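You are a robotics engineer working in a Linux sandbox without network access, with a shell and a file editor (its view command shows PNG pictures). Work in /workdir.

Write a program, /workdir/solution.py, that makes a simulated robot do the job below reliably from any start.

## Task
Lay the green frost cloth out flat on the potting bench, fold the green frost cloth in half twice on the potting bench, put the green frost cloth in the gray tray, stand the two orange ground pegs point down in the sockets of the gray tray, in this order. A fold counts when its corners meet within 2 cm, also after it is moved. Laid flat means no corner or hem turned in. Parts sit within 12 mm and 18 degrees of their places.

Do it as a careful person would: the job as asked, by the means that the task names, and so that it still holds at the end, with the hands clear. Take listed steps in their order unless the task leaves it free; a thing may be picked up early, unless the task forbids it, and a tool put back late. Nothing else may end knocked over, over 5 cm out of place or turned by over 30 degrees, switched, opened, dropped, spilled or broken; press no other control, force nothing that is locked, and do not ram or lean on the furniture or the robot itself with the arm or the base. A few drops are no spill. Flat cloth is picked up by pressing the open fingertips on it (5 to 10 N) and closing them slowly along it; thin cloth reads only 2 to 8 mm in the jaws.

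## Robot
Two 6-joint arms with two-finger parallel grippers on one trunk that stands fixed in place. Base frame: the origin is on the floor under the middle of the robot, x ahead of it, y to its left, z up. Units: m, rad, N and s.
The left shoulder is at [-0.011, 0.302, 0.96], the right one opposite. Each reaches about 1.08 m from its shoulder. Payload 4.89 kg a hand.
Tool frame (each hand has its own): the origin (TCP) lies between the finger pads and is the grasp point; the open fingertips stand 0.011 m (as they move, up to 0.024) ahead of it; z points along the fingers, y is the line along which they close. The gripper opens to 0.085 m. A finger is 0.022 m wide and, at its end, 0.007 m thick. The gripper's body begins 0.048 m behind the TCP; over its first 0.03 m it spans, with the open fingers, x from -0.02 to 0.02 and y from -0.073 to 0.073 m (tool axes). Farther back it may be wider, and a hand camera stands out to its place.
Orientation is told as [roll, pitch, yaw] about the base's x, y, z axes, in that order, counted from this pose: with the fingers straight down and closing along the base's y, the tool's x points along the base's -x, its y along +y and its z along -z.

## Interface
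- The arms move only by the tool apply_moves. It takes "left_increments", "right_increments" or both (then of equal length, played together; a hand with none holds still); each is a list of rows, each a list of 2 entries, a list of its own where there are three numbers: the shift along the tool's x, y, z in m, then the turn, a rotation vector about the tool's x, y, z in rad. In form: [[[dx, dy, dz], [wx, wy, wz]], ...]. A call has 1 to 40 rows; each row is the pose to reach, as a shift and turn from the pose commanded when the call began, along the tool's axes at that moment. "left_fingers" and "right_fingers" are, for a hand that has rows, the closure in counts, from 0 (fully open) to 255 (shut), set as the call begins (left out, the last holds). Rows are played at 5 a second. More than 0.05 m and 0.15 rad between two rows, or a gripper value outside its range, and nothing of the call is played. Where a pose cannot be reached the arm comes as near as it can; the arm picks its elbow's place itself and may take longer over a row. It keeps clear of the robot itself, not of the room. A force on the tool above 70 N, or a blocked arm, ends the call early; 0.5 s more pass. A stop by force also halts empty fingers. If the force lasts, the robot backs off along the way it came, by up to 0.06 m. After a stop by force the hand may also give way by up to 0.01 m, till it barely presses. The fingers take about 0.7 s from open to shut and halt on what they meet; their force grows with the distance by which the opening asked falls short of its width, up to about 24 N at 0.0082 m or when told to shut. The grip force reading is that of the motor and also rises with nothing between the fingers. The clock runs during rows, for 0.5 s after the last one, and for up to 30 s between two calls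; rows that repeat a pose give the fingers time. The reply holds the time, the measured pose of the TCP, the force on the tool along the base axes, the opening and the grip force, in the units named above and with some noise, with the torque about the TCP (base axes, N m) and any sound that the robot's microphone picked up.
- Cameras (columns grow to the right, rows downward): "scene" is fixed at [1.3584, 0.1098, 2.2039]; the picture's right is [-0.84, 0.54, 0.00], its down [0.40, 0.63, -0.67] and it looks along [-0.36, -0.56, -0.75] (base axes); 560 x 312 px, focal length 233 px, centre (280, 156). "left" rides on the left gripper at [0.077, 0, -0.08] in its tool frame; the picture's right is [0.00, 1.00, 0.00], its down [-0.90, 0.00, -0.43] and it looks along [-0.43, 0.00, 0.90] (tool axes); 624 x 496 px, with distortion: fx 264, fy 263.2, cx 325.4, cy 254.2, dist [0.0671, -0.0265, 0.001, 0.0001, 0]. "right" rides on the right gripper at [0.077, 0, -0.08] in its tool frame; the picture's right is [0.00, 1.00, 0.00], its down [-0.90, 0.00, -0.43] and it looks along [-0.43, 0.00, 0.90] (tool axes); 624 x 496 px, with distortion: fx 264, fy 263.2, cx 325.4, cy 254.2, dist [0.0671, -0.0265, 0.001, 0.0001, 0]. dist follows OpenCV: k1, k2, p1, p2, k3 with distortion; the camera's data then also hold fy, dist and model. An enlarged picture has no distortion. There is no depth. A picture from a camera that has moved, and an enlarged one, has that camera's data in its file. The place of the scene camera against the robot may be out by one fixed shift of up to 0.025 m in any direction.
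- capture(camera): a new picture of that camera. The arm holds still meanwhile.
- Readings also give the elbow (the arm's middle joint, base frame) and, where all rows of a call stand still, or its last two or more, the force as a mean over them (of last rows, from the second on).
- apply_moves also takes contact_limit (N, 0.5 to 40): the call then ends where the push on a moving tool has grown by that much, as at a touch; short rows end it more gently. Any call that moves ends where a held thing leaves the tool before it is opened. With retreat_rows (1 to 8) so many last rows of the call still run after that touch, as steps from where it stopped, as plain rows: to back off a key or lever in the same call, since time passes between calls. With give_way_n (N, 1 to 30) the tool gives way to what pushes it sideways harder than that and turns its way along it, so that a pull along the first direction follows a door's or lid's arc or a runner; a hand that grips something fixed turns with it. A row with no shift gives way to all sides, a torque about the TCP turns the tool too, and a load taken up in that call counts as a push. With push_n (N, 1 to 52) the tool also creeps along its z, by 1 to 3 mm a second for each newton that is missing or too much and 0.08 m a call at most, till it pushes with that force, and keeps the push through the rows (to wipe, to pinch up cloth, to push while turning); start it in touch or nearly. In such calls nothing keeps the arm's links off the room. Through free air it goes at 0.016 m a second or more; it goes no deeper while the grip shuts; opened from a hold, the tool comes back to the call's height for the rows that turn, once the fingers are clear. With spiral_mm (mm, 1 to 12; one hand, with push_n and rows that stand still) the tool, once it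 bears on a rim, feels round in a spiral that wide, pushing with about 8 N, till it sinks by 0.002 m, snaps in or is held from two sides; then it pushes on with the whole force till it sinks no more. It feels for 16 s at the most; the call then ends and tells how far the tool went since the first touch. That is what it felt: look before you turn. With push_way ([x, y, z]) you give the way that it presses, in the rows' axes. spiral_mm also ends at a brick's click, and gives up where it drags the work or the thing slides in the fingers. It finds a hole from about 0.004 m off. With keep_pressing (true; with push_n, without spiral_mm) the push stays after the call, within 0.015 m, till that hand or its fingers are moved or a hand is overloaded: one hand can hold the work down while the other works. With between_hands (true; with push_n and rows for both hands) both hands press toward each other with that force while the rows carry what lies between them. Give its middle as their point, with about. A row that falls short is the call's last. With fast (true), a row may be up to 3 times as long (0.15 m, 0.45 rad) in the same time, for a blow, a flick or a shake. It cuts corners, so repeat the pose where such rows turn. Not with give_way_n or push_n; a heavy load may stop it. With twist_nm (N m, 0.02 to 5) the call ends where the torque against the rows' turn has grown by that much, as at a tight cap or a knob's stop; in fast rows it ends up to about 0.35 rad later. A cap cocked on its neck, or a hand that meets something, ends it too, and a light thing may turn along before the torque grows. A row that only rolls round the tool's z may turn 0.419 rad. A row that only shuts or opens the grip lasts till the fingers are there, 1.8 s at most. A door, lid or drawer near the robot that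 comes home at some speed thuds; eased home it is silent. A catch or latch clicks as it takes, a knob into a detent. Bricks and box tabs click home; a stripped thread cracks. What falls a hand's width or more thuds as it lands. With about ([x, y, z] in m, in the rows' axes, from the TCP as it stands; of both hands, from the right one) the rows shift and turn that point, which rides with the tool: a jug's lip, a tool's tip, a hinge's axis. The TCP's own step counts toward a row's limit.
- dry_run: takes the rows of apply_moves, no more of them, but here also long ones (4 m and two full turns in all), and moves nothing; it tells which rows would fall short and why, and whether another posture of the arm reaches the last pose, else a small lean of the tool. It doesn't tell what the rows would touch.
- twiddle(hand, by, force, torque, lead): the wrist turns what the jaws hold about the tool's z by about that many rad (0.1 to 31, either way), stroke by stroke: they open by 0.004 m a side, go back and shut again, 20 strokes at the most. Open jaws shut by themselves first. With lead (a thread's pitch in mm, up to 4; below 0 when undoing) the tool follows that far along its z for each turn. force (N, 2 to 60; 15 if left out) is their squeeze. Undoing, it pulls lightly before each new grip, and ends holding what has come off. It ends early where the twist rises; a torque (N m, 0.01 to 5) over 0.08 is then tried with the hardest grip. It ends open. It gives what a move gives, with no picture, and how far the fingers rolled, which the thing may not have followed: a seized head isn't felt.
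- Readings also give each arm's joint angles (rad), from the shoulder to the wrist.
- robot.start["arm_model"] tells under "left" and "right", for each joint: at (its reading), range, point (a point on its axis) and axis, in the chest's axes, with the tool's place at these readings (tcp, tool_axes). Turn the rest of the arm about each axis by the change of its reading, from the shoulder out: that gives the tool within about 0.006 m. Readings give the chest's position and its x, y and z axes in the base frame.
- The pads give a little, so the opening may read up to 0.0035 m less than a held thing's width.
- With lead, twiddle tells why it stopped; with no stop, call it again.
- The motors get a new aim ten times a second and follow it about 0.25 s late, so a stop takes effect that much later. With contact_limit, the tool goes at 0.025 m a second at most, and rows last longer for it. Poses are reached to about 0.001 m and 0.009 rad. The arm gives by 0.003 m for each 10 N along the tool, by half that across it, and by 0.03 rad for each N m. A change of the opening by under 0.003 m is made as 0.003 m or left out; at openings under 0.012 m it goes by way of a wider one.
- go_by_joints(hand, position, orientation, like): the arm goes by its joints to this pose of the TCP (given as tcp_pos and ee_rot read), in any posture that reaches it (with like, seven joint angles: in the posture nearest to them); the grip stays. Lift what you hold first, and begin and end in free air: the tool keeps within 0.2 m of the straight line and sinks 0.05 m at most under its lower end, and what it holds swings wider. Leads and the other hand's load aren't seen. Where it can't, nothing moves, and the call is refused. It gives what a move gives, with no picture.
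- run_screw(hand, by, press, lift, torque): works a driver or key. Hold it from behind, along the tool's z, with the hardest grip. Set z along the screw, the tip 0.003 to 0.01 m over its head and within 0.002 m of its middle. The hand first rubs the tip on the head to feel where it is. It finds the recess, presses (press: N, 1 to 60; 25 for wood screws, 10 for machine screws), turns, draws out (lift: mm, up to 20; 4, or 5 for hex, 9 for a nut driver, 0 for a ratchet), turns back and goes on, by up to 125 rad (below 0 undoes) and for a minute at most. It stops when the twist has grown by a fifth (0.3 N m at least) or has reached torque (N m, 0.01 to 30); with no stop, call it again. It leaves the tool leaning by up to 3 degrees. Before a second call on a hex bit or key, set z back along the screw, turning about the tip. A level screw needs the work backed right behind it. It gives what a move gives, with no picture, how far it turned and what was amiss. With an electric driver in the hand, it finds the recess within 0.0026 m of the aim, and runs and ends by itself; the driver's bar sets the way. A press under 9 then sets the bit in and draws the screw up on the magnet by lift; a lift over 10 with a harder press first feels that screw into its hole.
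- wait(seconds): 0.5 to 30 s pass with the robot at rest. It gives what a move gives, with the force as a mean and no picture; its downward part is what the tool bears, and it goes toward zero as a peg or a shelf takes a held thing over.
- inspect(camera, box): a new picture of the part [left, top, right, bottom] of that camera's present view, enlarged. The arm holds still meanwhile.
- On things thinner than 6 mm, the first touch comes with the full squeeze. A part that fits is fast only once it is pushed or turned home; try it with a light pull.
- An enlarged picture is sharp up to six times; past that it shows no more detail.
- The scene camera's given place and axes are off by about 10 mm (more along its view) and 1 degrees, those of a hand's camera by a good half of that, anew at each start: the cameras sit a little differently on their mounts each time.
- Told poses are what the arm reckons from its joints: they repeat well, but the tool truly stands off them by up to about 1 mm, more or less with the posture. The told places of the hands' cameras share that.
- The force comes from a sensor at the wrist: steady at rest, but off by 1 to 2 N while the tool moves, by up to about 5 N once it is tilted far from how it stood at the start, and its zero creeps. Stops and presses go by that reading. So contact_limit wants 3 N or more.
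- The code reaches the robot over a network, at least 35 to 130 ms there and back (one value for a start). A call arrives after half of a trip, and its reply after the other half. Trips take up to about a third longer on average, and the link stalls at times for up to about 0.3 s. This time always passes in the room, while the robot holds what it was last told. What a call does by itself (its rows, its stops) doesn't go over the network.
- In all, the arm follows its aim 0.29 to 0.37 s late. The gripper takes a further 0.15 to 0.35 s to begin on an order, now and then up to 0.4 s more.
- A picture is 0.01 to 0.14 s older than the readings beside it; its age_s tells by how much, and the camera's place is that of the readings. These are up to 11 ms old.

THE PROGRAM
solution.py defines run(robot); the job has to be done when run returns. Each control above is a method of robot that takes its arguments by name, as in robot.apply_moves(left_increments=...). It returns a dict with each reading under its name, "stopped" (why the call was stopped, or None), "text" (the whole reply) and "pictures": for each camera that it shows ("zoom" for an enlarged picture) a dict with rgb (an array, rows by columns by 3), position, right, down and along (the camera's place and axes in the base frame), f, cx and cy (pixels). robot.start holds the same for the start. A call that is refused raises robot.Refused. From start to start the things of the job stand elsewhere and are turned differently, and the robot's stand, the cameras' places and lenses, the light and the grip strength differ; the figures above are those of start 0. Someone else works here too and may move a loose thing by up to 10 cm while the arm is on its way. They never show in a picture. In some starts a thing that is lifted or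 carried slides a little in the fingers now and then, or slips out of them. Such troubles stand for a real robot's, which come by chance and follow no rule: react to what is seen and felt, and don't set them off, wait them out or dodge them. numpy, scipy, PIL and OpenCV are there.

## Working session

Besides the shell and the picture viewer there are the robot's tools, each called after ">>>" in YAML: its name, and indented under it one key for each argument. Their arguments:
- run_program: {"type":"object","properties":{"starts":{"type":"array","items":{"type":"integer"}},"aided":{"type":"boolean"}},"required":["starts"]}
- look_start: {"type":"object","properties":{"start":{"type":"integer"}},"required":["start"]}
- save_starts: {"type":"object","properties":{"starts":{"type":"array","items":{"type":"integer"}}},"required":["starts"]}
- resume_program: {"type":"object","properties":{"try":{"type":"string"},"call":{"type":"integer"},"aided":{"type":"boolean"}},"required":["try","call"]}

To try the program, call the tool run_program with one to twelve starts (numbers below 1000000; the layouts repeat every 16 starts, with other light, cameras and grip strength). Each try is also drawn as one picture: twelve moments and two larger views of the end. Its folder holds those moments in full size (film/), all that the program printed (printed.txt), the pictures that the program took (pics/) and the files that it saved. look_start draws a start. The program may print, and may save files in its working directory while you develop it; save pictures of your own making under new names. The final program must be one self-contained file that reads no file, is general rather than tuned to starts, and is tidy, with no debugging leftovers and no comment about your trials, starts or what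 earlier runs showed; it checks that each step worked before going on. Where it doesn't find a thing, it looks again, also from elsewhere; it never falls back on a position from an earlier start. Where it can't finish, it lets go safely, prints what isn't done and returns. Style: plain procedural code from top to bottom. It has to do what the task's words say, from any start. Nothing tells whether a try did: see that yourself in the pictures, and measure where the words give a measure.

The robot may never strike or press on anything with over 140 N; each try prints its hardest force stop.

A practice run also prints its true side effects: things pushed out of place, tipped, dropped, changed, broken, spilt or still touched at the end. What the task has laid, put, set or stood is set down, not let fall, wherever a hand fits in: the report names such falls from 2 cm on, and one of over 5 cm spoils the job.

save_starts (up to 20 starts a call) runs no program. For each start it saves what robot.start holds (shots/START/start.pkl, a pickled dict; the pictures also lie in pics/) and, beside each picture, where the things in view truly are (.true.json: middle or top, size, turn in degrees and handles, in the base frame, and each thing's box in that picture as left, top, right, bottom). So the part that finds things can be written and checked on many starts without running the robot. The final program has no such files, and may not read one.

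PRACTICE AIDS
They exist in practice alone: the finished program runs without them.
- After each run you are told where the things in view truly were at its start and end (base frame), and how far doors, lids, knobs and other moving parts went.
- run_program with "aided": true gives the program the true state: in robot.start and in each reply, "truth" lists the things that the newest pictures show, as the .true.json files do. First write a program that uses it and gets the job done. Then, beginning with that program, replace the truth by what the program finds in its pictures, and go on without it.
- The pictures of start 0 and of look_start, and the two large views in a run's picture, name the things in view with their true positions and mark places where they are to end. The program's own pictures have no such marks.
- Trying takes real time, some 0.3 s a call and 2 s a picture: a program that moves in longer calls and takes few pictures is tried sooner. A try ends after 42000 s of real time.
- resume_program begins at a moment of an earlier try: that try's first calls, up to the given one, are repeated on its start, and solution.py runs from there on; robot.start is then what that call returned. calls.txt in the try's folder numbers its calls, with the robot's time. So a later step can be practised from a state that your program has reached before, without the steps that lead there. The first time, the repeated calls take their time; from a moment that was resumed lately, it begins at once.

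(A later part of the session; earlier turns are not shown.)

```bash
cd /workdir; cat dev/flat.py; echo ------; cat dev/fold.py; echo ------; cat dev/x14.py; echo ------; cat dev/x18.py
```

```text
# ------------------------------------------------------------- laying flat

ANCHOR = np.array([-0.235, -0.185])
DRAG = unit([0.61, -0.79])
PARKED = (-0.25, 0.16, 0.3, 0.0, 0.0, 0.0)
ACROSS = np.array([0.0, 1.0])


def turned(hand, wanted, offset):
    """The yaw nearest to the wanted one that is whole half turns from an offset, within the wrist's range."""
    options = offset + np.pi * np.arange(-3, 4)
    options = options[np.abs(options - bearing_to(hand, S.aim[hand])) < 2.7]
    return options[np.argmin(np.abs(options - wanted))]


def hover(hand, spot, yaw, tilt, half=0.07, height=0.125):
    """The cloth's outline round a spot, from close above it."""
    above = (*(np.array([*spot, 0.0]) - height * attitude(yaw, tilt)[:, 2]), yaw, tilt, 0.0)
    move(**{hand: [(None, None, max(S.aim[hand][2], 0.12)), above]}, fingers=0, settle=1)
    view = zoom(hand, spot, half, cell=half / 140)
    line = outline_of(view, green_of(view))
    shown('close', view, line)
    inside = cv2.erode(view.shown.astype(np.uint8), np.ones((21, 21)), borderValue=0)
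    return [c for c in (corners_of(line) if line is not None else [])
            if inside[tuple(np.clip((c.place - view.corner) / view.cell, 0, 279).astype(int)[::-1])]]


def corner_again(hand, corner, yaw_near=None):
    """A corner as it shows from close by; None if it is no longer there."""
    stance = pinch_attitude(hand, corner.place, corner.inward, yaw_near)
    near_by = [c for c in (hover(hand, corner.place, *stance) if stance else [])
               if np.linalg.norm(c.place - corner.place) < 0.035 and c.inward @ corner.inward > 0.5
               and pinch_attitude(hand, c.place + 0.02 * c.inward, c.inward, yaw_near)]
    return max(near_by, key=lambda c: c.merit, default=None)


def pick_corner(hand, corner, yaw_near=None):
    """Look at a corner from close by and pinch it, a little deeper if the first pinch is empty."""
    for deep in (0.015, 0.021):
        corner = corner_again(hand, corner, yaw_near)
        if corner is None:
            return False
        if take_corner(hand, corner.place, corner.inward, deep, yaw_near):
            return True
    return False


def press_on(hand, start, end, closing, opening=0.0):
    """Set the fingertips on the cloth, in an attitude that will also serve at the end of a slide."""
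    farther = max(start, end, key=lambda p: np.linalg.norm(p - S.shoulder[hand][:2]))
    stance = pinch_attitude(hand, farther, closing, S.aim[hand][3])
    if stance:
        move(**{hand: [(None, None, max(S.aim[hand][2], 0.1))] + [standing(start, z, opening, *stance, 0.0) for z in (0.07, 0.015)]},
             fingers=counts(opening))
        move(**{hand: [standing(start, -0.001, opening, *stance, 0.0)]}, step=0.012, options={"contact_limit": 5})
    return stance is not None


def draw(hand, shift):
    """Slide the pressed fingertips, and with them the cloth's top layer, and lift them."""
    move(**{hand: [(*(S.aim[hand][:2] + shift),)]}, step=0.025, pressed=True)
    move(**{hand: [(None, None, S.aim[hand][2] + 0.08)]})


def slide(hand, start, shift, closing=ACROSS, opening=0.0):
    if press_on(hand, start, start + shift, closing, opening):
        draw(hand, shift)


def let_go(*hands):
    grip(hands, 0, rows=3)
    move(**{h: [(None, None, S.aim[h][2] + 0.1)] for h in hands})


def park_left():
    move(left=[(None, None, max(S.aim["left"][2], 0.2)), PARKED], fingers=0)


def trail_out(length):
    """Hang the cloth from the right hand and trail it over the bench, its lowest corner near the left hand."""
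    move(right=[(None, None, 0.32, None, 0, 0), (ANCHOR[0] + 0.06, -0.3, length + 0.04, heading(DRAG) + np.pi / 2)])
    move(right=[(*ANCHOR,)], step=0.025, settle=3)
    move(right=[(*(ANCHOR + (length - 0.1) * DRAG), 0.23)], step=0.035)


def take_tail():
    """With the cloth in the right hand, get its lowest corner into the left."""
    length = 0.58
    for _ in range(3):
        trail_out(length)
        if not holds("right"):
            return False
        corners = hover("left", ANCHOR + 0.08 * DRAG, *pinch_attitude("left", ANCHOR, DRAG, 0.0), half=0.16, height=0.22)
        corners = [c for c in corners if c.inward @ DRAG > 0]
        tail = min(corners, key=lambda c: c.place @ DRAG - 0.012 * max(c.merit, -3), default=None)
        beyond = (tail.place - ANCHOR) @ DRAG if tail else 0.2
        note('tail %.3f' % beyond, tail and (tail.place.round(3), round(tail.merit, 1)), near('right'))
        if tail and (tail.place[1] > -0.19 or tail.place[0] < EDGE + 0.025):
            shift = min(max((-0.2 - tail.place[1]) / DRAG[1], (EDGE + 0.035 - tail.place[0]) / DRAG[0]), 0.08) * DRAG
            move(right=[(*(S.aim["right"][:2] + shift),)], step=0.025)
            tail.place = tail.place + shift
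        if tail and tail.place[1] > -0.3 and pick_corner("left", tail, 0.0):
            return True
        length = max(0.35, length - max(0.0, beyond - 0.06))
        park_left()
    return False


def hang_and_lay(closing):
    """Stretch the cloth between the hands and lay it down toward the robot; tells the hands' distance, or None."""
    gap = S.aim["right"][:3] - S.aim["left"][:3]
    span, turn = np.linalg.norm(gap) - 0.03, wrap(-np.pi / 2 - heading(gap))
    yaws = {h: turned(h, S.aim[h][3] + turn, closing) for h in HANDS}
    height = 0.36 if closing == 0 else 0.5 if span < 0.37 else 0.42
    side = -0.24 if height == 0.5 else -0.2
    x = min(0.0 if closing == 0 else 0.14, farthest("left", side, height))
    inward = 0.03 * unit(gap[:2])
    move(left=[(*(S.aim["left"][:2] + inward), 0.22, None, 0, 0), (x, side, height, yaws["left"])],
         right=[(*(S.aim["right"][:2] - inward), 0.26, None, 0, 0), (x, side - span, height, yaws["right"])], settle=1)
    slack = move(right=[(None, side - 0.62)], step=0.005, options={"contact_limit": 3})
    span = np.linalg.norm(tool("left")[0] - tool("right")[0])
    held = all(holds(h) for h in HANDS) and not slack
    note('span %.3f' % span, held, [(S.now[h + '_opening'], near(h), round(np.degrees(yaws[h]))) for h in HANDS])
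    scene('hang', 0.2, 0.42)
    depth = 0.28 if span > 0.49 else 0.35 if span > 0.385 else 0.43
    y = side - span + 0.012
    x = min(x, 0.0) if y < -0.67 else x
    end = max(x - depth - 0.02, -0.3, S.shoulder["right"][0] + 0.21)
    way = [(x, height), (x - 0.02, min(height, depth + 0.005)), (end, max(0.045, depth - (x - end) + 0.06)), (end, 0.045)]
    move(left=[(a, side, b) for a, b in way], right=[(a, y, b) for a, b in way], step=0.035, settle=1)
    return span if held else None


def usable(corner):
    x, y = corner.place
    return x > EDGE + 0.012 and y < -0.165 and y > -0.75 and pinch_attitude("right", corner.place, corner.inward)


def upper_tip(line):
    """Of the corners that trail behind a cloth laid doubled, the one that belongs to the upper layer."""
    tips = [c for c in corners_of(line) if c.inward[0] < -0.3 and c.place[0] > S.aim["left"][0] + 0.1 and usable(c)]
    tips = sorted(tips, key=lambda c: -c.merit - 30 * c.place[0])[:2]
    note('tips', [(c.place.round(3), round(c.merit, 1)) for c in tips])
    if len(tips) < 2 or np.linalg.norm(tips[0].place - tips[1].place) > 0.2 or tips[1].merit < -2.5:
        return tips[0] if tips else None
    slide("right", (tips[0].place + tips[1].place) / 2 - [np.abs(tips[0].place - tips[1].place)[1] / 2 + 0.03, 0], np.array([0.03, 0]))
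    after = corners_of(overview())
    moved = [min(after, key=lambda c: np.linalg.norm(c.place - tip.place - [0.01, 0])) for tip in tips]
    note('moved', [(a.place - b.place).round(3) for a, b in zip(moved, tips)])
    return moved[int(np.argmax([a.place[0] - b.place[0] for a, b in zip(moved, tips)]))]


def open_from(corner):
    """Open the cloth from one corner: by its diagonal first, then by a hem."""
    if pick_corner("right", corner) and take_tail():
        span = hang_and_lay(0.0)
        for _ in range(2):
            let_go("right")
            tip = upper_tip(overview()) if span and holds("left") else None
            if tip is None or not pick_corner("right", tip, 2.3):
                break
            span = hang_and_lay(np.pi / 2)
            if span is None or span < 0.49:
                break
    elif holds("right"):
        move(right=[(*(S.aim["right"][:2] + 0.05 * DRAG), 0.06)])


def whole_hems(line):
    """Hems that lie straight between two sound corners, as (corner for the left hand, corner for the right)."""
    corners = [c for c in corners_of(line) if c.merit > -1.2 and c.place[0] > EDGE + 0.012]
    hems = []
    for a, b in zip(corners, corners[1:] + corners[:1]):
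        length = np.linalg.norm(b.place - a.place)
        between = np.roll(line, -a.index, 0)[:(b.index - a.index) % len(line)]
        if (min(abs(length - SHORT), abs(length - LONG)) < 0.022
                and np.abs(cross(between - a.place, unit(b.place - a.place))).max() < 0.025):
            hems.append(sorted((a, b), key=lambda c: c.place[0] - c.place[1]))
    return hems


def open_by(hem):
    """Hang the cloth by one whole hem and lay it down anew."""
    turn = wrap(-np.pi / 2 - heading(hem[1].place - hem[0].place))
    if pick_corner("left", hem[0], -np.pi / 2 - turn) and pick_corner("right", hem[1], np.pi / 2 - turn):
        hang_and_lay(np.pi / 2)


def area_of(line):
    return cross(line, np.roll(line, -1, 0)).sum() / 2


def lies_flat(line):
    return len(whole_hems(line)) == 4 and area_of(line) > 0.96 * SHORT * LONG


def lay_flat():
    tried, pulled = [], 0
    for _ in range(16):
        line = overview()
        hems = whole_hems(line)
        note('area %.3f' % (area_of(line) / SHORT / LONG), 'hems', len(hems), [(c.place.round(3).tolist(), round(float(c.merit), 1)) for c in corners_of(line) if c.merit > -3])
        if lies_flat(line):
            return line
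        if S.now['time'] - D.t0 > 290: return
        far = [h for h in hems if h[0].inward[0] < -0.4 and h[1].inward[0] < -0.4]
        if far and line[:, 0].min() < EDGE + 0.008 and pulled < 2:
            left, right = (c.place for c in far[0])
            depth = SHORT + LONG - np.linalg.norm(left - right)
            middle = (left + right) / 2
            slide("right", middle - [0.03, 0], np.array([max(0.03, EDGE + 0.03 + depth - middle[0]), -0.43 - middle[1]]), opening=0.085)
            pulled += 1
            continue
        pulled = 0
        hems = [h for h in hems if h[0].place[1] > -0.33 and pinch_attitude("left", h[0].place, h[0].inward) and usable(h[1])
                and all(np.linalg.norm(h[0].place - p) > 0.01 for p in tried[-1:])]
        if hems:
            hem = max(hems, key=lambda h: min(c.merit for c in h) + 10 * np.linalg.norm(h[0].place - h[1].place))
            tried.append(hem[0].place)
            open_by(hem)
        else:
            corner = max(filter(usable, corners_of(line)),
                         key=lambda c: c.merit - 3 * sum(np.linalg.norm(c.place - p) < 0.015 for p in tried))
            tried.append(corner.place)
            open_from(corner)
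        let_go(*HANDS)
        park_left()
------


# ----------------------------------------------------------------- folding

LEFT_SIDE = -0.215
NEAR = -0.235
RIGHTWARD = np.array([0.0, -1.0])


def tips_of(hand):
    place, axes = tool(hand)
    return place + TIP * axes[:, 2]


def tips_apart():
    return np.linalg.norm(tips_of("left") - tips_of("right"))


def by_hem(middle, across, span, way):
    """Ways for the hands that hold a hem by its corners, through (distance ahead, height, the cloth's slope)."""
    ahead, ways = np.array([-across[1], across[0]]), {h: [] for h in HANDS}
    for forward, height, slope in way:
        for hand, side in zip(HANDS, (-1, 1)):
            yaw = heading(across) + side * np.arctan(np.cos(slope))
            tilt = -side * np.arcsin(np.sin(slope) / np.sqrt(2))
            ways[hand].append(tips_at(middle + forward * ahead + side * (span / 2 - 0.01 * np.cos(slope) ** 2) * across, height, yaw, tilt))
    return ways


def hang_by_hem(length, depth, slope, x):
    """Lift the held hem, turn it square to the bench and draw it taut; tells its middle and the hands' distance."""
    left, right = tips_of("left")[:2], tips_of("right")[:2]
    span = min(np.linalg.norm(right - left), length - 0.045)
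    start, goal = (left + right) / 2, np.array([x, LEFT_SIDE - length / 2 + 0.01])
    ways = {h: [] for h in HANDS}
    for share, height, bend in ((0.0, 0.05, 0.2), (0.15, 0.14, 0.45), (0.4, 0.25, 0.7), (0.7, depth - 0.04, 0.9), (1.0, depth + 0.02, 1.0)):
        across = along(heading(right - left) + share * wrap(-np.pi / 2 - heading(right - left)))
        for hand, way in by_hem(start + share * (goal - start), across, span, [(0.0, height, slope + bend * (np.pi / 2 - slope))]).items():
            ways[hand] += way
    move(**ways, step=0.04)
    move(**by_hem(goal, RIGHTWARD, length - 0.016, [(0.0, depth + 0.02, np.pi / 2)]), step=0.004, options={"contact_limit": 3})
    span = min(tips_apart() - 0.003, length - 0.018)
    move(**by_hem(goal, RIGHTWARD, span, [(0.0, depth + 0.02, np.pi / 2)]), settle=5)
    note('taut %.3f' % span, [(S.now[h + '_opening'], near(h)) for h in HANDS])
    return goal, span


def laid_corner(hand, spot):
    """The near corner on a hand's side of the cloth that lies under it."""
    view = zoom(hand, spot, 0.06, cell=0.0005)
    line = outline_of(view, green_of(view))
    shown('low', view)
    return line[np.argmax(line @ [-1, 0.6 if hand == "left" else -0.6])]


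def fold(length, depth, slope, short, up):
    """With a hem in the hands, lay the cloth's free half on the bench and the held half back over it."""
    middle, span = hang_by_hem(length, depth, slope, -0.255)
    middle[0] += 0.04
    drop = depth - 0.018
    move(**by_hem(middle, RIGHTWARD, span, [(-0.04, drop + 0.01, 1.57), (0.01, drop - 0.008, 1.7), (0.08, drop - 0.035, 1.85)]), step=0.02)
    move(**by_hem(middle, RIGHTWARD, span, [(0.165, drop - 0.1, 1.9), (0.205, 0.19, 1.8), (0.205, 0.15, 1.5), (0.15, 0.145, 1.15), (0.1, 0.12, 0.85)]), step=0.025, settle=1)
    left, right = (laid_corner(h, middle + [0.0, side * length / 2]) for h, side in zip(HANDS, (1, -1)))
    note('low', left.round(4), right.round(4)); pairs('look'); scene('look', 0.05, 0.3)
    move(**by_hem((left + right) / 2, unit(right - left), span, [(short + 0.025, up + 0.055, 0.5), (short, up, 0.2)]), step=0.02, settle=1)
    scene('c', 0.05, 0.3); pairs('held'); note([tips_of(h).round(3) for h in HANDS])
    grip(HANDS, counts(0.06), rows=3)
    move(**{h: [lift(h, 0.12)] for h in HANDS})
------
def box_of(line):
    return [line[np.argmax(line @ way)] for way in ([-1, 1], [1, 1], [1, -1], [-1, -1])]
def take(h, p, inward, deep, yaw):
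    move(**{h: [lift(h, 0.15), tips_at(p + deep*inward, 0.1, *pinch_attitude(h, p, inward, yaw))]})
    return take_corner(h, p, inward, deep, yaw)
def run(robot):
    boot(robot); e = exp(); note('exp', e)
    nl, fl, fr, nr = box_of(overview())
    across = unit(nr - nl); ahead = np.array([-across[1], across[0]])
    take('left', nl, unit(ahead + across), 0.017, -2.36); take('right', nr, unit(ahead - across), 0.017, -0.79)
    fold(LONG, SHORT, 0.0, 0.02, 0.012); park('left')
    note(np.array(box_of(overview())).round(3).tolist()); pairs('F1')
------
def box_of(line):
    return [line[np.argmax(line @ way)] for way in ([-1, 1], [1, 1], [1, -1], [-1, -1])]
def look(hand, p, half=0.06, tag='z', yaw=0.0, off=(0, 0), h=0.17, z=0.002):
    move(**{hand: [lift(hand, 0.1), eye_pose(hand, (p[0]+off[0], p[1]+off[1], h), yaw, -0.2)]}, fingers=0, settle=1)
    v = zoom(hand, p[:2], half, z, cell=0.0006); shown(tag, v); return v
def jaws(hand):
    keep('jaw', act('inspect', camera=hand, box=[215, 200, 435, 400])['pictures']['zoom']['rgb'])
def spread(tag):
    K = ks(); note(tag, 'K', str((K*1000).round().astype(int).tolist()).replace(' ', ''), 'max3 %.0f max2 %.0f' % (cdist(K, K).max()*1000, cdist(K[:, :2], K[:, :2]).max()*1000))
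def second(s, depth, short, up):
    park('left'); nl, fl, fr, nr = box_of(overview()); pairs('F1')
    p, q = nr + s*(fr - nr), nl + s*(fl - nl); d = unit(q - p); L = np.linalg.norm(q - p)
    H = hold_at('right', p, unit([-(fr-nr)[1], (fr-nr)[0]]), 2, depth, yaw_near=0.0)
    note('grip', gather('right', H)); yaw = heading(d) - np.pi/2
    way = [(0.05, 0.045), (0.1, 0.11), (0.17, 0.16), (0.26, 0.17), (0.33, 0.13), (L - short - 0.02, 0.07), (L - short, up)]
    move(right=[tips_at(p + a*d, z, yaw, 0) for a, z in way], step=0.025, settle=1); scene('c', 0.05, 0.27)
    grip(['right'], counts(0.08), rows=3)
    look('right', (nl+fl)/2 + [0, -0.1], 0.16, h=0.35); spread('F2')
def transfer(hand, depth):
    nl, fl, fr, nr = box_of(overview()); park(other(hand))
    inward = unit(fr - nl); size = np.linalg.norm(fr - nl)
    H = hold_at(hand, nl, inward, 4, depth, yaw_near=-1.5)
    note('grip', gather(hand, H), H.yaw, size); jaws(hand)
    way = unit([0.23, 0.185]); yaw = H.yaw + wrap(heading(way) - heading(inward)); far = size/2*way; drop = size - 0.035 + 0.017
    move(**{hand: [tips_at(nl + a*inward, z, H.yaw, 0) for a, z in ((0.06, 0.06), (0.15, 0.2), (0.18, 0.35))] + [tips_at(far + 0.015*way, 0.35, yaw, 0)]}, step=0.035, settle=4)
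    scene2('hang', [0, 0, 0.15], 0.3); spread('hang')
    move(**{hand: [tips_at(far - a*way, z, yaw, 0) for a, z in ((-0.015, drop + 0.01), (0.03, drop - 0.01), (0.09, drop - 0.045), (0.18, drop - 0.13), (size - 0.05, 0.08), (size - 0.04, 0.035))]}, step=0.02, settle=1)
    scene2('laid', [0, 0, 0.05], 0.25); spread('laid')
    grip([hand], counts(0.05), rows=3)
    look(hand, (0, 0), 0.17, h=0.37, z=0.02); spread('end')
def run(robot):
    boot(robot); e = exp(); note('exp', e)
    if e == 0: transfer('left', 0.06)
    else: second(0.6, 0.05, 0.06, 0.03); transfer('left', 0.045)
```

```bash
cd /workdir; cat dev/pegs.py; echo ------; cat dev/dbg.py; echo ------; cat dev/kin.py; cat dev/mk.sh dev/v.sh dev/l.sh; cat dev/x15.py; nproc; free -g
```

```text
# -------------------------------------------------------------------- pegs

PEG = 0.096


def peg_grip(hand, peg, height, slant=0.6, skew=0.0):
    """The pose that takes a lying peg just under its head, the fingers slanting toward its point."""
    bearing = bearing_to(hand, peg.place)
    yaw = bearing + np.clip(wrap(heading(-peg.way) + skew - bearing), -2.7, 2.7)
    return standing(peg.place - (PEG / 2 - 0.033) * peg.way, height, 0.014, yaw, -slant, 0.0)


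def pick_peg(hand, peg):
    """Look at a peg from close by and grip it; tells where its point is and how it slants in the tool, or None."""
    above = eye_pose(hand, (*peg.place, 0.24), peg_grip(hand, peg, 0.0)[3], -0.25)
    move(**{hand: [lift(hand, 0.15), above]}, fingers=counts(0.036), settle=1)
    view = zoom(hand, peg.place, 0.08, 0.025, 0.0006)
    shown('peg', view)
    peg = min(pegs_in(view), key=lambda p: np.linalg.norm(p.place - peg.place), default=None)
    stances = [(slant, skew) for skew in (0.0, 0.2, -0.2, 0.4, -0.4) for slant in (0.6, 0.5, 0.75)] if peg else []
    stance = next((s for s in stances if within_reach(hand, peg_grip(hand, peg, 0.01, *s))
                   and can_go(hand, *(peg_grip(hand, peg, z, *s) for z in (0.09, 0.01)))), None)
    if stance is None:
        return None
    move(**{hand: [peg_grip(hand, peg, z, *stance) for z in (0.09, 0.06)]})
    move(**{hand: [peg_grip(hand, peg, -0.01, *stance)]}, step=0.01, options={"contact_limit": 4})
    rise(hand, [0.0025, 0.0025])
    grip([hand], 255)
    note('peg grip', hand, stance, peg.place.round(4), peg.way.round(3), 'level %.4f' % (tool(hand)[0][2] - peg_grip(hand, peg, 0.0, *stance)[2]), S.now[hand + "_opening"])
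    rise(hand, [0.01, 0.04, 0.08])
    return stance[0] if 0.008 < S.now[hand + "_opening"] < 0.018 else None


def peg_point(slant):
    """Where the point of a peg that is held at a slant is, in the tool's axes."""
    return np.array([-0.007, 0, 0.021]) + 0.071 * np.array([np.cos(slant), 0, np.sin(slant)])


def peg_upright(socket, height, yaw, slant):
    """The pose that has the held peg upright, its point at a height over a socket."""
    return (*(np.array([*socket, height]) - attitude(yaw, np.pi / 2 - slant) @ peg_point(slant)), yaw, np.pi / 2 - slant, 0.0)


def slant_seen(hand, slant):
    """The held peg's slant as the hand's camera shows it, which differs if it has slid round in the fingers."""
    place, axes = tool(hand)
    slants = np.arange(slant - 0.4, 1.7, 0.01)
    points = place + np.array([[peg_point(s) + [0, y, 0] for y in np.linspace(-0.003, 0.003, 7)] for s in slants]) @ axes.T
    picture = snap(hand); keep('hand', picture['rgb'])
    rgb = cv2.remap(np.ascontiguousarray(picture["rgb"]), project(picture, S.fix[hand], points).astype(np.float32), None, cv2.INTER_LINEAR)
    orange = orange_of(SimpleNamespace(rgb=rgb, shown=1)).max(1)
    seen = slants[np.argmax(orange > max(0.45, (orange[:5].mean() + orange.max()) / 2))]
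    note('slant', slant, seen)
    return seen - np.clip(seen - slant, -0.06, 0.06)


def seat_peg(hand, slant, socket):
    """Bring the held peg upright over a socket, lower it till it rests there and let it go."""
    yaws = np.arange(-3, 17) / 10
    spans = np.array([arm_span(hand, np.array(p[:3]), attitude(*p[3:]))[0] for p in (peg_upright(socket, 0.0, y, slant) for y in yaws)])
    yaw = yaws[np.argmin(np.abs(yaws) + 100 * np.maximum(0, np.abs(spans - 0.53) - 0.24))]
    move(**{hand: [lift(hand, 0.2), peg_upright(socket, RIM + 0.08, yaw, slant)]})
    for _ in range(3):
        move(**{hand: [peg_upright(socket, RIM + 0.03, yaw, slant)]}, settle=1)
        if not holds(hand):
            return
        slant = slant_seen(hand, slant)
        rings = [(merit - 3 * np.linalg.norm(place - socket), *place) for place, merit in rings_in(zoom(hand, socket, 0.06, RIM, 0.0006))
                 if merit > 0.75]
        note('ring', yaw, rings and (np.array(max(rings)[1:]) - socket).round(4))
        socket = np.array(max(rings)[1:]) if rings else socket
        move(**{hand: [peg_upright(socket, RIM + 0.02, yaw, slant)]})
        move(**{hand: [peg_upright(socket, 0.0, yaw, slant)]}, step=0.01, options={"contact_limit": 4})
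        place, axes = tool(hand)
        note('seated', (place + axes @ peg_point(slant)).round(4), S.now[hand + "_opening"])
        if (place + axes @ peg_point(slant))[2] < RIM - 0.025:
            break
    grip([hand], counts(0.045))
    move(**{hand: [(*(place - 0.05 * axes[:, 2]),), (None, None, 0.22, None, 0.3)]})


def look_at_kit(sockets, wide):
    """The sockets that are still empty, and the pegs that lie about."""
    park("right")
    middle = np.mean(sockets, axis=0)
    eye, half = ((middle[0] - 0.07, middle[1] - 0.1, 0.55), 0.45) if wide else ((middle[0] - 0.1, middle[1], 0.36), 0.24)
    move(left=[lift("left", 0.2), eye_pose("left", eye, 0.0, -0.1)], fingers=0, settle=1)
    picture = enlarged("left", middle, half, 0.025)
    heads = [orange_of(top_view(picture, S.fix["left"], socket, 0.016, 0.1, 0.001)) for socket in sockets]
    view = top_view(picture, S.fix["left"], middle, half, 0.025, 0.001); shown('kit', view)
    note('heads', [(head > 0.5).mean().round(2) for head in heads])
    return [socket for socket, head in zip(sockets, heads) if (head > 0.5).mean() < 0.12], pegs_in(view)


def stand_pegs():
    park("right")
    sockets, pegs = find_tray().sockets, True
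    for _ in range(9):
        empty, pegs = look_at_kit(sockets, wide=not pegs)
        if not empty:
            return
        if pegs:
            peg = max(pegs, key=lambda p: p.place[1])
            hand = max(HANDS, key=lambda h: (h == "left") + 2 * all(
                arm_span(h, np.array(pose[:3]), attitude(*pose[3:]))[0] < 0.8 and clearance({h: pose, other(h): parked(other(h))}) > 0.2
                for pose in (peg_grip(h, peg, 0.0), peg_grip(h, peg, 0.15))))
            park(other(hand))
            slant = pick_peg(hand, peg)
            if slant is not None:
                seat_peg(hand, slant, empty[0])
    raise Unfinished("the pegs do not both stand in the sockets")
------


# ---- development hooks
import os, re, time, pickle
T0 = time.time(); D = SimpleNamespace(k=0, truth=None)
N = int((re.findall(r'start(\d+)', os.getcwd()) or ['7'])[-1])
np.set_printoptions(suppress=True, linewidth=200)
def note(*a):
    with open('log.txt', 'a') as f: print('%5.0f' % S.now['time'], *a, file=f)
_act = act
def act(name, **args):
    r = _act(name, **args)
    for x in r.get('truth') or []:
        if x['name'] == 'green frost cloth': D.truth = x
    if r.get('stopped') and 'as much as was asked' not in r['stopped']: note('  STOP', r['stopped'][:110])
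    D.text = r.get('text', '')
    return r
_move = move
def move(*a, **k):
    ok = _move(*a, **k)
    if not ok and not S.now['stopped']: note('  SHORT', {h: (tool(h)[0].round(2), np.array(k[h][-1])) for h in HANDS if h in k}, [l for l in D.text.split('\n') if 'row' in l or 'reach' in l][:2])
    return ok
def ks():
    return np.array([to_bench(p) for p in D.truth['own_corners']])
def truth(tag=''):
    if D.truth: note(tag, 'open', D.truth['lies_open'], str((ks()*1000).round().astype(int).tolist()).replace(' ', ''))
def keep(tag, rgb):
    D.k += 1; cv2.imwrite('%02d_%s.jpg' % (D.k, tag), rgb[..., ::-1], [cv2.IMWRITE_JPEG_QUALITY, 90])
def shown(tag, view, line=None, marks=()):
    im = view.rgb.copy(); c = lambda p: tuple(((np.array(p[:2])-view.corner)/view.cell).round().astype(int))
    if D.truth:
        for i, q in enumerate(ks()): cv2.circle(im, c(q), 7, (255, 255, 0), 2)
    for q in marks: cv2.drawMarker(im, c(q), (255, 0, 0), cv2.MARKER_CROSS, 16, 2)
    if tag.startswith('over'): im = im[40:-40, 20:-110]; truth(tag)
    keep(tag, im.transpose(1, 0, 2)[::-1, ::-1].copy())
def scene(tag, z=0.15, half=0.42):
    c = S.robot.start['pictures'].get('scene') or S.robot.capture(camera='scene')['pictures']['scene']
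    d = S.origin + S.axes @ [-0.08, -0.42, z] - c['position']; Dz = d @ c['along']
    u = c['cx'] + c['f']*(d @ c['right'])/Dz; v = c['cy'] + c['f']*(d @ c['down'])/Dz; s = c['f']*half/Dz
    keep(tag, act('inspect', camera='scene', box=[int(max(0, u-1.1*s)), int(max(0, v-s)), int(min(560, u+1.1*s)), int(min(312, v+s))])['pictures']['zoom']['rgb']); truth(tag)
def boot(robot, fresh=False):
    """survey once per start number, cached for resumed runs"""
    f = '/workdir/dev/cal/%d.pkl' % N
    if os.path.exists(f) and not fresh:
        c = pickle.load(open(f, 'rb')); S.robot = robot; S.now = robot.start if 'left_tcp_pos' in robot.start else robot.wait(seconds=0.5)
        S.lens, S.fix, S.mount = c['lens'], c['fix'], c['mount']; set_frame(c['origin'], c['yaw'])
    else:
        if 'left' not in robot.start.get('pictures', {}):
            robot.start['pictures'] = {h: robot.capture(camera=h)['pictures'][h] for h in HANDS + ('scene',)}
        wake(robot); survey(); cache()
def cache():
    note('frame', S.origin.round(4), np.degrees(heading(S.axes[:, 0])).round(2))
    os.makedirs('/workdir/dev/cal', exist_ok=True)
    pickle.dump(dict(lens=S.lens, fix=S.fix, mount=S.mount, origin=S.origin, yaw=heading(S.axes[:, 0])), open('/workdir/dev/cal/%d.pkl' % N, 'wb'))
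def exp():
    n = int(open('/workdir/dev/exp.txt').read()); open('/workdir/dev/exp.txt', 'w').write(str(n+1)); return n
def tips(hand, i=None):
    act('inspect', camera=hand, box=[255, 265, 395, 376])
    K = ks() - tool(hand)[0]; near = np.argsort(np.linalg.norm(K, axis=1))[:2]
    note(hand, 'open', S.now[hand+'_opening'], {int(i): (K[i]*1000).round().astype(int).tolist() for i in near if np.linalg.norm(K[i]) < 0.08})
def scene2(tag, p, half):
    c = S.scenecam = getattr(S, 'scenecam', None) or S.robot.start['pictures'].get('scene') or S.robot.capture(camera='scene')['pictures']['scene']
    d = S.origin + S.axes @ p - c['position']; Dz = d @ c['along']
    u = c['cx'] + c['f']*(d @ c['right'])/Dz; v = c['cy'] + c['f']*(d @ c['down'])/Dz; s = c['f']*half/Dz
    keep(tag, act('inspect', camera='scene', box=[int(max(0, u-s)), int(max(0, v-s)), int(min(560, u+s)), int(min(312, v+s))])['pictures']['zoom']['rgb']); truth(tag)
def near(hand):
    if not D.truth: return ''
    K = np.linalg.norm(ks() - tool(hand)[0], axis=1); return 'k%d %.0f' % (K.argmin(), K.min()*1000)
def pairs(tag):
    if not D.truth: return
    K = ks(); note(tag, 'K', str((K*1000).round().astype(int).tolist()).replace(' ', ''), 'd', (np.linalg.norm(K-np.roll(K, -1, 0), axis=1)*1000).round())
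------
import sys, pickle, numpy as np
np.set_printoptions(suppress=True, precision=3, linewidth=200)
exec(open('/workdir/dev/core.py').read())
note = lambda *a: None
LAY = {0:(0.864,-0.05,0),1:(0.752,-0.399,-45),9:(0.823,-0.328,-45),2:(0.764,0.25,0),3:(0.814,0.2,0),7:(0.714,0.2,0),5:(0.914,0.2,0),8:(0.714,0.3,0),10:(0.714,0.35,0),11:(0.514,0.3,0),13:(0.814,0.15,0),14:(0.864,0.25,0),15:(0.664,0.25,0)}
def layout(n):
    x, y, a = LAY[n]; S.origin = np.array([x, y, 0.8]); S.axes = Rotation.from_euler('z', np.radians(a)).as_matrix()
    S.shoulder = {h: to_bench([0.06, s*0.42, 0.96]) for h, s in zip(HANDS, (1, -1))}
def skeleton(hand, place, axes):
    span, bearing = arm_span(hand, place, axes)
    side = np.array([*along(bearing + np.pi / 2), 0]); offset = (-0.134 if hand == 'left' else 0.134) * side
    base, centre = S.shoulder[hand], place - 0.242 * axes[:, 2]
    wrist = centre - 0.1 * unit(np.cross(axes[:, 2], side))
    way = unit(wrist - offset - base); run = min(0.425, (span**2 + 0.425**2 - 0.392**2) / (2*span))
    elbow = base + run*way + np.sqrt(0.425**2 - run**2) * np.cross(way, side)
    joints = np.array([base, base+offset, elbow+offset, elbow, wrist-offset, wrist, centre, place-0.06*axes[:, 2], place+axes@[0.06, 0, -0.08]])
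    return np.concatenate([np.linspace(a, b, 12) for a, b in zip(joints, joints[1:])])
def clearance(l, r, names=False):
    P = {h: np.array([*p, 0, 0, 0][:6], float) for h, p in zip(HANDS, (l, r))}
    a, b = (skeleton(h, P[h][:3], reaching(h, P[h])) for h in HANDS)
    d = np.linalg.norm(a[:, None] - b[None], axis=2); i, j = np.unravel_index(d.argmin(), d.shape)
    N = 'shoulder upper elbow fore w1 w2 tool cam'.split()
    return (round(d.min(), 3), N[i//12], N[j//12]) if names else d.min()
if __name__ == '__main__':
    h = np.pi/2
    for n, l, r, ok in [(1, (-0.28,-0.2,0.3,-h), (-0.27,-0.47,0.31,h), 0), (1, (-0.16,-0.24,0.33,-h), (-0.16,-0.69,0.33,h), 0), (1, (-0.21,-0.2,0.25,0), (-0.2,-0.67,0.26,0), 0),
        (1, (-0.2,-0.26,0.03,0.81,0.3), (0.058,-0.564,0.23,0.66), 0), (0, (-0.24,-0.31,0.1,-0.17,0.3), (0.03,-0.55,0.23,0.66), 0), (0, (-0.3,-0.2,0.045,-np.pi), (-0.11,-0.18,0.13,2.39), 0),
        (1, (-0.3,-0.2,0.045,0), (-0.3,-0.75,0.045,0), 1), (1, (-0.266,-0.2,0.17,0), (-0.266,-0.79,0.17,0), 1), (1, (-0.3,-0.2,0.045,0), (-0.1,-0.37,0.03,h), 1), (9, (-0.264,-0.2,0.23,-h), (-0.264,-0.61,0.23,h), 1),
        (1, (-0.21,-0.237,0.03,0.66,0.2), (0.058,-0.564,0.23,0.66), 1), (0, (-0.3,-0.2,0.15,0), (-0.3,-0.6,0.15,0), 1)]:
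        layout(n); print(n, 'ok' if ok else 'BLOCK', clearance(l, r, True))
#!/bin/sh
cd /workdir; cat dev/core.py dev/dbg.py $(for x in "$@"; do echo dev/$x.py; done) > solution.py; python3 -m py_compile solution.py
#!/bin/sh
# v.sh RUNGLOB pattern cols height : equal-height montage
cd /workdir; python3 - "$@" <<'P'
import sys, glob, re, os, cv2, numpy as np
run, pat, cols, H = sys.argv[1], sys.argv[2], int(sys.argv[3]), int(sys.argv[4])
ds = sorted(glob.glob('runs/%s_start*' % run), key=lambda d: (d[:8], int(re.search(r'start(\d+)', d).group(1))))
if len(sys.argv) > 5: ds = [d for d in ds if re.search(r'start(\d+)', d).group(1) in sys.argv[5].split(',')]
rows = []
for d in ds:
    ims = []
    for f in sorted(glob.glob(d+'/*.jpg')):
        if re.search(pat, os.path.basename(f)):
            im = cv2.imread(f); im = cv2.resize(im, (im.shape[1]*H//im.shape[0], H), interpolation=cv2.INTER_AREA)
            cv2.putText(im, d[5:8]+'/'+f.split('_start')[1][:-4], (3, 13), 0, 0.42, (0, 255, 255), 1); ims.append(im)
    rows.append(ims)
if cols < 0: rows = [sum(rows, [])]; cols = -cols
rows = [np.hstack(r[i:i+cols]) for r in rows for i in range(0, len(r), cols)]
W = max(r.shape[1] for r in rows)
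out = np.vstack([np.pad(r, ((0, 0), (0, W-r.shape[1]), (0, 0))) for r in rows]); cv2.imwrite('dev/m.png', out); print(out.shape)
P
#!/bin/sh
# l.sh RUN starts... : compact logs
r=$1; shift; for s in "$@"; do echo == $s; grep -v -E "fix|frame" /workdir/runs/${r}_start$s/log.txt | sed -E 's/np.float64//g; s/array//g; s/, dtype=object//g; s/ +/ /g; s/out of reach, approached as far as the arm can//; s/, /,/g' | grep -v -E "${X:-^ZZ}" | cut -c1-${W:-150}; done
def look(hand, p, half=0.06, tag='z', yaw=0.0, off=(0, 0), h=0.17):
    move(**{hand: [lift(hand, 0.1), eye_pose(hand, (p[0]+off[0], p[1]+off[1], h), yaw, -0.2)]}, fingers=0, settle=1)
    v = zoom(hand, p[:2], half, cell=0.0004); shown(tag, v); return v
def jaws(hand):
    keep('jaw', act('inspect', camera=hand, box=[245, 250, 405, 400])['pictures']['zoom']['rgb'])
def run(robot):
    boot(robot); e = exp(); note('exp', e)
    S.aim['left'][3:] = -np.pi/2 - np.arctan(np.cos(0.2)), np.arcsin(np.sin(0.2)/2**.5), 0
    S.aim['right'][3:] = -np.pi/2 + np.arctan(np.cos(0.2)), -np.arcsin(np.sin(0.2)/2**.5), 0
    for h in HANDS: jaws(h)
    pairs('held')
    grip(HANDS, counts(0.022), rows=3); pairs('o')
    for h in HANDS: jaws(h)
    move(**{h: [lift(h, 0.12)] for h in HANDS}); 
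    look('left', (-0.216, -0.186)); look('right', (-0.226, -0.639)); pairs('F1')
    K = ks(); err = (K[2] - K[3])[:2]
    p = K[3][:2] + [0.022, 0.022]
    move(right=[standing(p, 0.05, 0, -0.79, 0, 0), standing(p, 0.015, 0, -0.79, 0, 0)], fingers=255)
    move(right=[standing(p, 0.0, 0, -0.79, 0, 0)], step=0.012, options={"contact_limit": 4}); note(S.now['right_force'])
    move(right=[(*(S.aim['right'][:2] + err),)], step=0.01, pressed=True)
    look('right', (-0.226, -0.639)); pairs('dragged')
2
               total        used        free      shared  buff/cache   available
Mem:               3           0           3           0           0           3
Swap:              0           0           0
```

```bash
cd /workdir; ls runs | tr '\n' ' ' | cut -c1-1500; echo; ls runs/034_start2 2>/dev/null | tr '\n' ' '; ls old | tr '\n' ' ' | cut -c1-600
```

```text
006_start10 006_start11 006_start12 006_start15 006_start2 006_start4 006_start7 006_start8 007_start7 010_start0 010_start1 010_start10 010_start11 010_start12 010_start13 010_start14 010_start2 010_start3 010_start5 010_start6 010_start9 015_start7 016_start7 017_start7 018_start7 019_start7 020_start7 021_start7 022_start7 023_start7 024_start7 025_start7 026_start7 027_start7 028_start7 029_start7 030_start7 031_start7 032_start1 032_start11 032_start2 032_start3 032_start5 032_start8 033_start7 034_start0 034_start1 034_start11 034_start14 034_start2 034_start5 034_start8 034_start9 035_start0 035_start1 035_start10 035_start11 035_start5 035_start9 036_start1 036_start11 036_start15 036_start9 037_start7 038_start7 039_start7 040_start7 041_start7 042_start7 043_start7 044_start7 045_start7 046_start7 047_start7 048_start7 049_start7 050_start7 051_start1 051_start11 051_start9 

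01_over.jpg 02_close.jpg 03_close.jpg 04_close.jpg 05_hang.jpg 06_over.jpg 07_over.jpg 08_close.jpg 09_hang.jpg 10_over.jpg 11_over.jpg calls.txt film film.png log.txt pics printed.txt solution.py 002_start2 003_start11 003_start2 003_start4 003_start7 004_start0 004_start1 004_start10 004_start11 004_start12 004_start2 004_start3 004_start4 004_start5 004_start6 004_start7 004_start8 005_start0 005_start1 005_start11 005_start15 005_start2 005_start4 005_start5 005_start8 005_start9 008_start7 009_start7 011_start7 012_start7 013_start7 014_start20 014_start4 
```

View /workdir/start0/pics/000_scene.png

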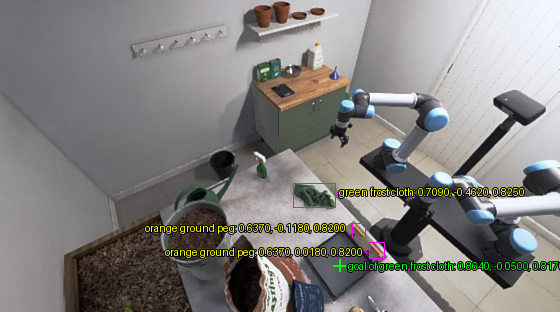

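```bash
cd /workdir; dev/v.sh 034 'over|hang' 7 230 2,8,5,11; X="pinch|STOP" W=170 dev/l.sh 034 2 8 5 11
```

```text
(2070, 2232, 3)
== 2
 4 over open 0.21 [[-198,-330,1],[-275,-439,6],[-93,-540,1],[-48,-425,1]]
 4 area 0.207 hems 0 [([-0.133,-0.603],-0.7),([-0.05,-0.426],-1.0)]
 27 tail 0.077 (([-0.156,-0.221]),(0.3)) k2 91
 47 span 0.505 True [(0.0031,'k0 26',0),(0.0024,'k2 92',0)]
 47 hang open 0.18 [[11,-199,336],[-19,-395,66],[18,-726,272],[27,-563,122]]
 58 over open 0.48 [[-290,-198,22],[-48,-388,2],[-297,-744,-34],[-99,-566,1]]
 58 tips [(([-0.049,-0.387]),(0.1)),(([-0.101,-0.566]),(-0.1))]
 67 over open 0.49 [[-290,-198,22],[-45,-385,2],[-297,-741,-37],[-91,-570,1]]
 67 moved [([0.002,0.002]),([ 0.007,-0.005])]
 85 span 0.442 True [(0.0024,'k0 26',-90),(0.0017,'k3 17',90)]
 85 hang open 0.06 [[151,-217,403],[172,-205,54],[138,-654,39],[146,-643,404]]
 101 over open 1.0 [[-264,-195,7],[108,-181,2],[128,-637,1],[-249,-641,1]]
 101 area 1.006 hems 2 [([0.125,-0.637],-0.1),([0.106,-0.183],0.3),([-0.265,-0.193],-0.0),([-0.249,-0.641],0.2)]
 111 over open 0.99 [[-241,-200,7],[128,-195,2],[132,-649,1],[-243,-636,1]]
 111 area 0.995 hems 4 [([0.129,-0.648],1.0),([0.125,-0.197],0.7),([-0.242,-0.198],0.2),([-0.244,-0.635],-0.0)]
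== 8
 4 over open 0.22 [[-110,-264,1],[-186,-365,11],[0,-479,1],[38,-338,1]]
 4 area 0.211 hems 0 [([-0.044,-0.539],-0.5),([0.037,-0.34],-0.6)]
 27 tail 0.123 (([-0.063,-0.208]),(-0.7)) k2 91
 45 span 0.492 True [(0.0025,'k0 61',0),(0.0015,'k2 91',0)]
 45 hang open 0.16 [[-15,-204,300],[4,-352,81],[44,-721,286],[30,-543,130]]
 56 over open 0.53 [[-302,-218,-3],[-49,-324,4],[-263,-721,1],[-71,-542,1]]
 56 tips [(([-0.05 ,-0.326]),(0.1)),(([-0.072,-0.545]),(0.1))]
 75 span 0.282 True [(0.0019,'k0 57',-90),(0.0012,'k1 13',90)]
 75 hang open 0.1 [[181,-257,464],[146,-521,488],[134,-521,41],[119,-346,84]]
 91 over open 0.69 [[-284,-282,-89],[-297,-523,-34],[130,-490,1],[24,-260,1]]
 91 area 0.684 hems 0 [([0.128,-0.493],0.2),([0.075,-0.226],-2.4),([-0.287,-0.527],-0.8)]
 115 tail 0.080 (([-0.224,-0.277]),(0.4)) k2 23
 133 span 0.520 False [(0.0025,'k0 151',0),(0.0,'k0 522',0)]
 133 hang open 0.1 [[7,-226,212],[5,-211,133],[-68,-339,1],[-66,-101,87]]
 150 over open 0.24 [[-204,-167,13],[-135,-150,7],[-68,-341,1],[-106,-144,1]]
 150 area 0.248 hems 0 [([-0.067,-0.343],-1.2),([-0.016,-0.118],-2.1),([-0.311,-0.166],-0.6)]
 181 tail 0.128 (([-0.185,-0.309]),(-1.9)) k2 12
 197 tail 0.019 (([-0.239,-0.213]),(-0.1)) k2 12
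 217 span 0.547 True [(0.0015,'k0 26',0),(0.0025,'k2 9',0)]
 217 hang open 0.14 [[-3,-200,335],[7,-430,60],[9,-747,360],[32,-562,142]]
 228 over open 0.51 [[-303,-198,18],[-41,-400,3],[-293,-753,-27],[-104,-532,5]]
 228 tips [(([-0.041,-0.403]),(-0.2)),(([-0.104,-0.535]),(-0.6))]
 237 over open 0.5 [[-303,-198,18],[-39,-400,3],[-296,-750,-27],[-88,-535,1]]
 237 moved [([0.002,0. ]),([ 0.015,-0.002])]
 255 span 0.394 True [(0.0015,'k0 26',-90),(0.0025,'k3 11',90)]
 255 hang open 0.11 [[152,-248,480],[203,-256,136],[164,-698,153],[145,-635,488]]
 272 over open 0.98 [[-242,-198,1],[123,-224,3],[105,-677,5],[-261,-636,16]]
 272 area 1.002 hems 1 [([0.107,-0.681],-0.5),([0.122,-0.228],0.4),([-0.242,-0.202],-1.4),([-0.26,-0.641],-1.1)]
 282 over open 0.98 [[-241,-203,1],[123,-224,3],[123,-664,3],[-245,-634,15]]
 282 area 0.988 hems 4 [([0.123,-0.668],0.1),([0.125,-0.227],-0.6),([-0.241,-0.208],-1.1),([-0.244,-0.64],-0.9)]
== 5
 4 over open 0.18 [[-137,-293,1],[-245,-370,13],[-90,-539,1],[-124,-355,69]]
 4 area 0.181 hems 0 [([-0.126,-0.564],-2.4),([-0.091,-0.541],-0.3),([-0.045,-0.389],-2.1),([-0.242,-0.366],-2.1),([-0.167,-0.563],-0.4)]
 30 tail 0.208 (([-0.116,-0.355]),(-1.0)) k2 165
 46 tail 0.048 (([-0.226,-0.239]),(-5.8)) k2 162
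 66 span 0.450 True [(0.0016,'k0 11',0),(0.0024,'k2 165',0)]
 66 hang open 0.14 [[6,-203,351],[9,-397,48],[-54,-642,204],[69,-534,253]]
 76 over open 0.5 [[-300,-200,35],[-29,-376,1],[-288,-610,-35],[-231,-514,5]]
 76 tips [(([-0.028,-0.377]),(0.1))]
 98 span 0.340 True [(0.0016,'k0 9',-90),(0.002,'k1 24',90)]
 98 hang open 0.06 [[58,-245,497],[66,-583,482],[79,-590,60],[71,-236,54]]
 115 over open 0.72 [[-283,-215,-115],[-303,-574,-125],[33,-592,1],[30,-226,1]]
 115 area 0.712 hems 1 [([0.034,-0.593],0.1),([0.029,-0.228],0.1),([-0.201,-0.223],-2.8),([-0.288,-0.217],0.3),([-0.285,-0.588],0.2)]
 116 over open 0.72 [[-283,-215,-115],[-303,-574,-125],[33,-592,1],[30,-226,1]]
 116 area 0.713 hems 1 [([0.034,-0.594],-0.2),([0.03,-0.229],0.6),([-0.2,-0.223],-2.8),([-0.288,-0.218],0.2),([-0.286,-0.588],0.8)]
 118 over open 0.72 [[-283,-215,-115],[-303,-574,-125],[33,-592,1],[30,-226,1]]
 118 area 0.713 hems 1 [([0.034,-0.594],-0.1),([0.03,-0.229],0.5),([-0.288,-0.218],0.3),([-0.286,-0.588],0.7)]
 147 span 0.362 True [(0.002,'k3 34',90),(0.0016,'k2 28',90)]
 147 hang open 0.05 [[88,-218,52],[58,-582,42],[68,-605,479],[78,-259,494]]
 164 over open 0.79 [[56,-213,1],[55,-579,1],[-287,-598,-95],[-301,-236,-112]]
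 164 area 0.787 hems 0 [([0.056,-0.216],1.0),([-0.288,-0.229],-0.4),([-0.291,-0.602],0.2)]
 195 over open 0.79 [[43,-228,5],[72,-565,1],[-285,-590,-90],[-304,-226,-102]]
 195 area 0.788 hems 0 [([0.058,-0.215],-1.2),([-0.286,-0.221],-2.0),([-0.287,-0.595],-0.2)]
 224 tail 0.110 (([-0.154,-0.262]),(-0.8)) k0 28
 241 span 0.481 True [(0.0016,'k3 176',0),(0.002,'k0 28',0)]
 241 hang open 0.13 [[13,-683,336],[30,-528,40],[11,-160,182],[49,-304,226]]
 252 over open 0.54 [[-287,-669,6],[-40,-547,12],[-228,-151,1],[-205,-302,28]]
 252 tips [(([-0.036,-0.55 ]),(-2.0))]
 266 over open 0.57 [[-293,-665,4],[-40,-547,12],[-224,-147,1],[-207,-301,28]]
 266 area 0.551 hems 0 [([-0.036,-0.55],-1.6),([-0.223,-0.15],0.4),([-0.304,-0.178],-2.4)]
 277 over open 0.57 [[-293,-665,4],[-40,-547,12],[-224,-147,1],[-207,-301,28]]
 277 area 0.550 hems 0 [([-0.035,-0.55],-1.0),([-0.224,-0.15],0.3),([-0.304,-0.178],-2.6)]
 289 over open 0.57 [[-293,-665,4],[-40,-547,12],[-224,-147,1],[-207,-301,28]]
 289 area 0.551 hems 0 [([-0.036,-0.55],-1.9),([-0.223,-0.15],0.4)]
 300 over open 0.57 [[-293,-665,4],[-40,-547,12],[-224,-147,1],[-207,-301,28]]
 300 area 0.551 hems 0 [([-0.036,-0.551],-1.6),([-0.223,-0.15],0.2),([-0.303,-0.179],-2.3)]
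== 11
 4 over open 0.17 [[-206,-282,-1],[-252,-407,12],[-39,-492,-1],[-148,-323,57]]
 4 area 0.172 hems 0 [([-0.102,-0.532],0.5),([-0.037,-0.49],-0.1),([-0.058,-0.345],-1.3),([-0.068,-0.31],-0.4),([-0.209,-0.282],-1.9),([-0.232,-0.278],-1.9),([-0.171,-0.4
 28 tail 0.163 (([-0.051,-0.249]),(-1.7)) k2 84
 48 span 0.479 True [(0.0022,'k0 84',0),(0.0019,'k2 86',0)]
 48 hang open 0.17 [[-48,-191,293],[-36,-318,110],[39,-694,284],[24,-575,129]]
 60 over open 0.38 [[-283,-166,0],[-153,-296,-1],[-231,-647,-1],[-133,-570,-1]]
 60 tips [(([-0.131,-0.567]),(0.3))]
 80 span 0.433 True [(0.0022,'k0 72',-90),(0.0019,'k3 24',90)]
 80 hang open 0.1 [[128,-240,429],[129,-176,224],[149,-618,146],[141,-675,477]]
 97 over open 0.8 [[-186,-225,19],[-25,-204,2],[91,-606,-1],[-216,-652,1]]
 97 area 0.807 hems 0 [([0.091,-0.603],1.2),([-0.262,-0.203],0.0)]
 122 tail -0.008 (([-0.229,-0.17 ]),(-2.2)) k2 23
 140 span 0.592 False [(0.0022,'k0 30',0),(0.0,'k2 499',0)]
 140 hang open 0.17 [[22,-200,339],[22,-193,16],[-5,-448,-1],[-88,-241,10]]
 159 over open 0.25 [[-225,-217,15],[20,-191,21],[-5,-448,-1],[-89,-240,10]]
 159 area 0.243 hems 0 [([-0.007,-0.441],-1.1),([0.02,-0.177],-0.6),([-0.025,-0.111],-1.0),([-0.289,-0.19],-0.5),([-0.276,-0.228],-0.8)]
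 188 tail 0.067 (([-0.137,-0.194]),(0.6)) k1 35
 205 span 0.522 True [(0.003,'k3 25',0),(0.0037,'k1 35',0)]
 205 hang open 0.28 [[-19,-496,96],[-16,-731,329],[51,-425,97],[1,-200,334]]
 216 over open 0.52 [[-64,-483,0],[-262,-703,-1],[13,-409,2],[-246,-198,19]]
 216 tips [(([ 0.014,-0.407]),(0.8))]
 235 span 0.343 True [(0.003,'k3 26',-90),(0.0011,'k2 26',90)]
 235 hang open 0.07 [[170,-191,86],[143,-548,45],[140,-585,475],[142,-243,474]]
 252 over open 0.9 [[113,-172,2],[137,-546,-1],[-233,-577,7],[-280,-234,16]]
 252 area 0.901 hems 1 [([0.137,-0.543],0.5),([0.115,-0.171],0.6),([-0.263,-0.585],0.0)]
 262 over open 0.91 [[197,-226,3],[170,-597,-1],[-209,-571,2],[-200,-226,16]]
 262 area 0.895 hems 0 [([0.17,-0.594],-0.3),([0.195,-0.263],0.7),([0.129,-0.223],-0.2),([-0.219,-0.209],-2.7),([-0.241,-0.572],0.1)]
 274 over open 0.91 [[197,-226,3],[170,-597,-1],[-209,-571,2],[-200,-226,16]]
 274 area 0.892 hems 0 [([0.17,-0.593],0.5),([0.194,-0.267],0.7),([0.128,-0.223],-0.2),([-0.219,-0.209],-2.5),([-0.241,-0.571],0.5)]
 308 tail 0.024 (([-0.192,-0.182]),(0.5)) k2 36
 336 span 0.565 True [(0.0019,'k0 24',0),(0.0015,'k2 31',0)]
 336 hang open 0.2 [[1,-203,336],[-14,-427,95],[28,-765,347],[-64,-525,136]]
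 348 over open 0.37 [[-244,-199,22],[-48,-416,2],[-196,-684,5],[-151,-499,-1]]
 348 tips [(([-0.046,-0.413]),(-0.1)),(([-0.145,-0.553]),(-2.6))]
 367 span 0.294 True [(0.0019,'k0 23',-90),(0.0015,'k1 16',90)]
 367 hang open 0.08 [[141,-243,477],[140,-536,484],[124,-593,68],[145,-238,80]]
 383 over open 0.8 [[-286,-217,3],[-237,-538,27],[102,-575,1],[129,-225,-1]]
 383 area 0.809 hems 0 [([0.122,-0.579],0.1),([-0.275,-0.248],-2.7),([-0.266,-0.551],1.2)]
```

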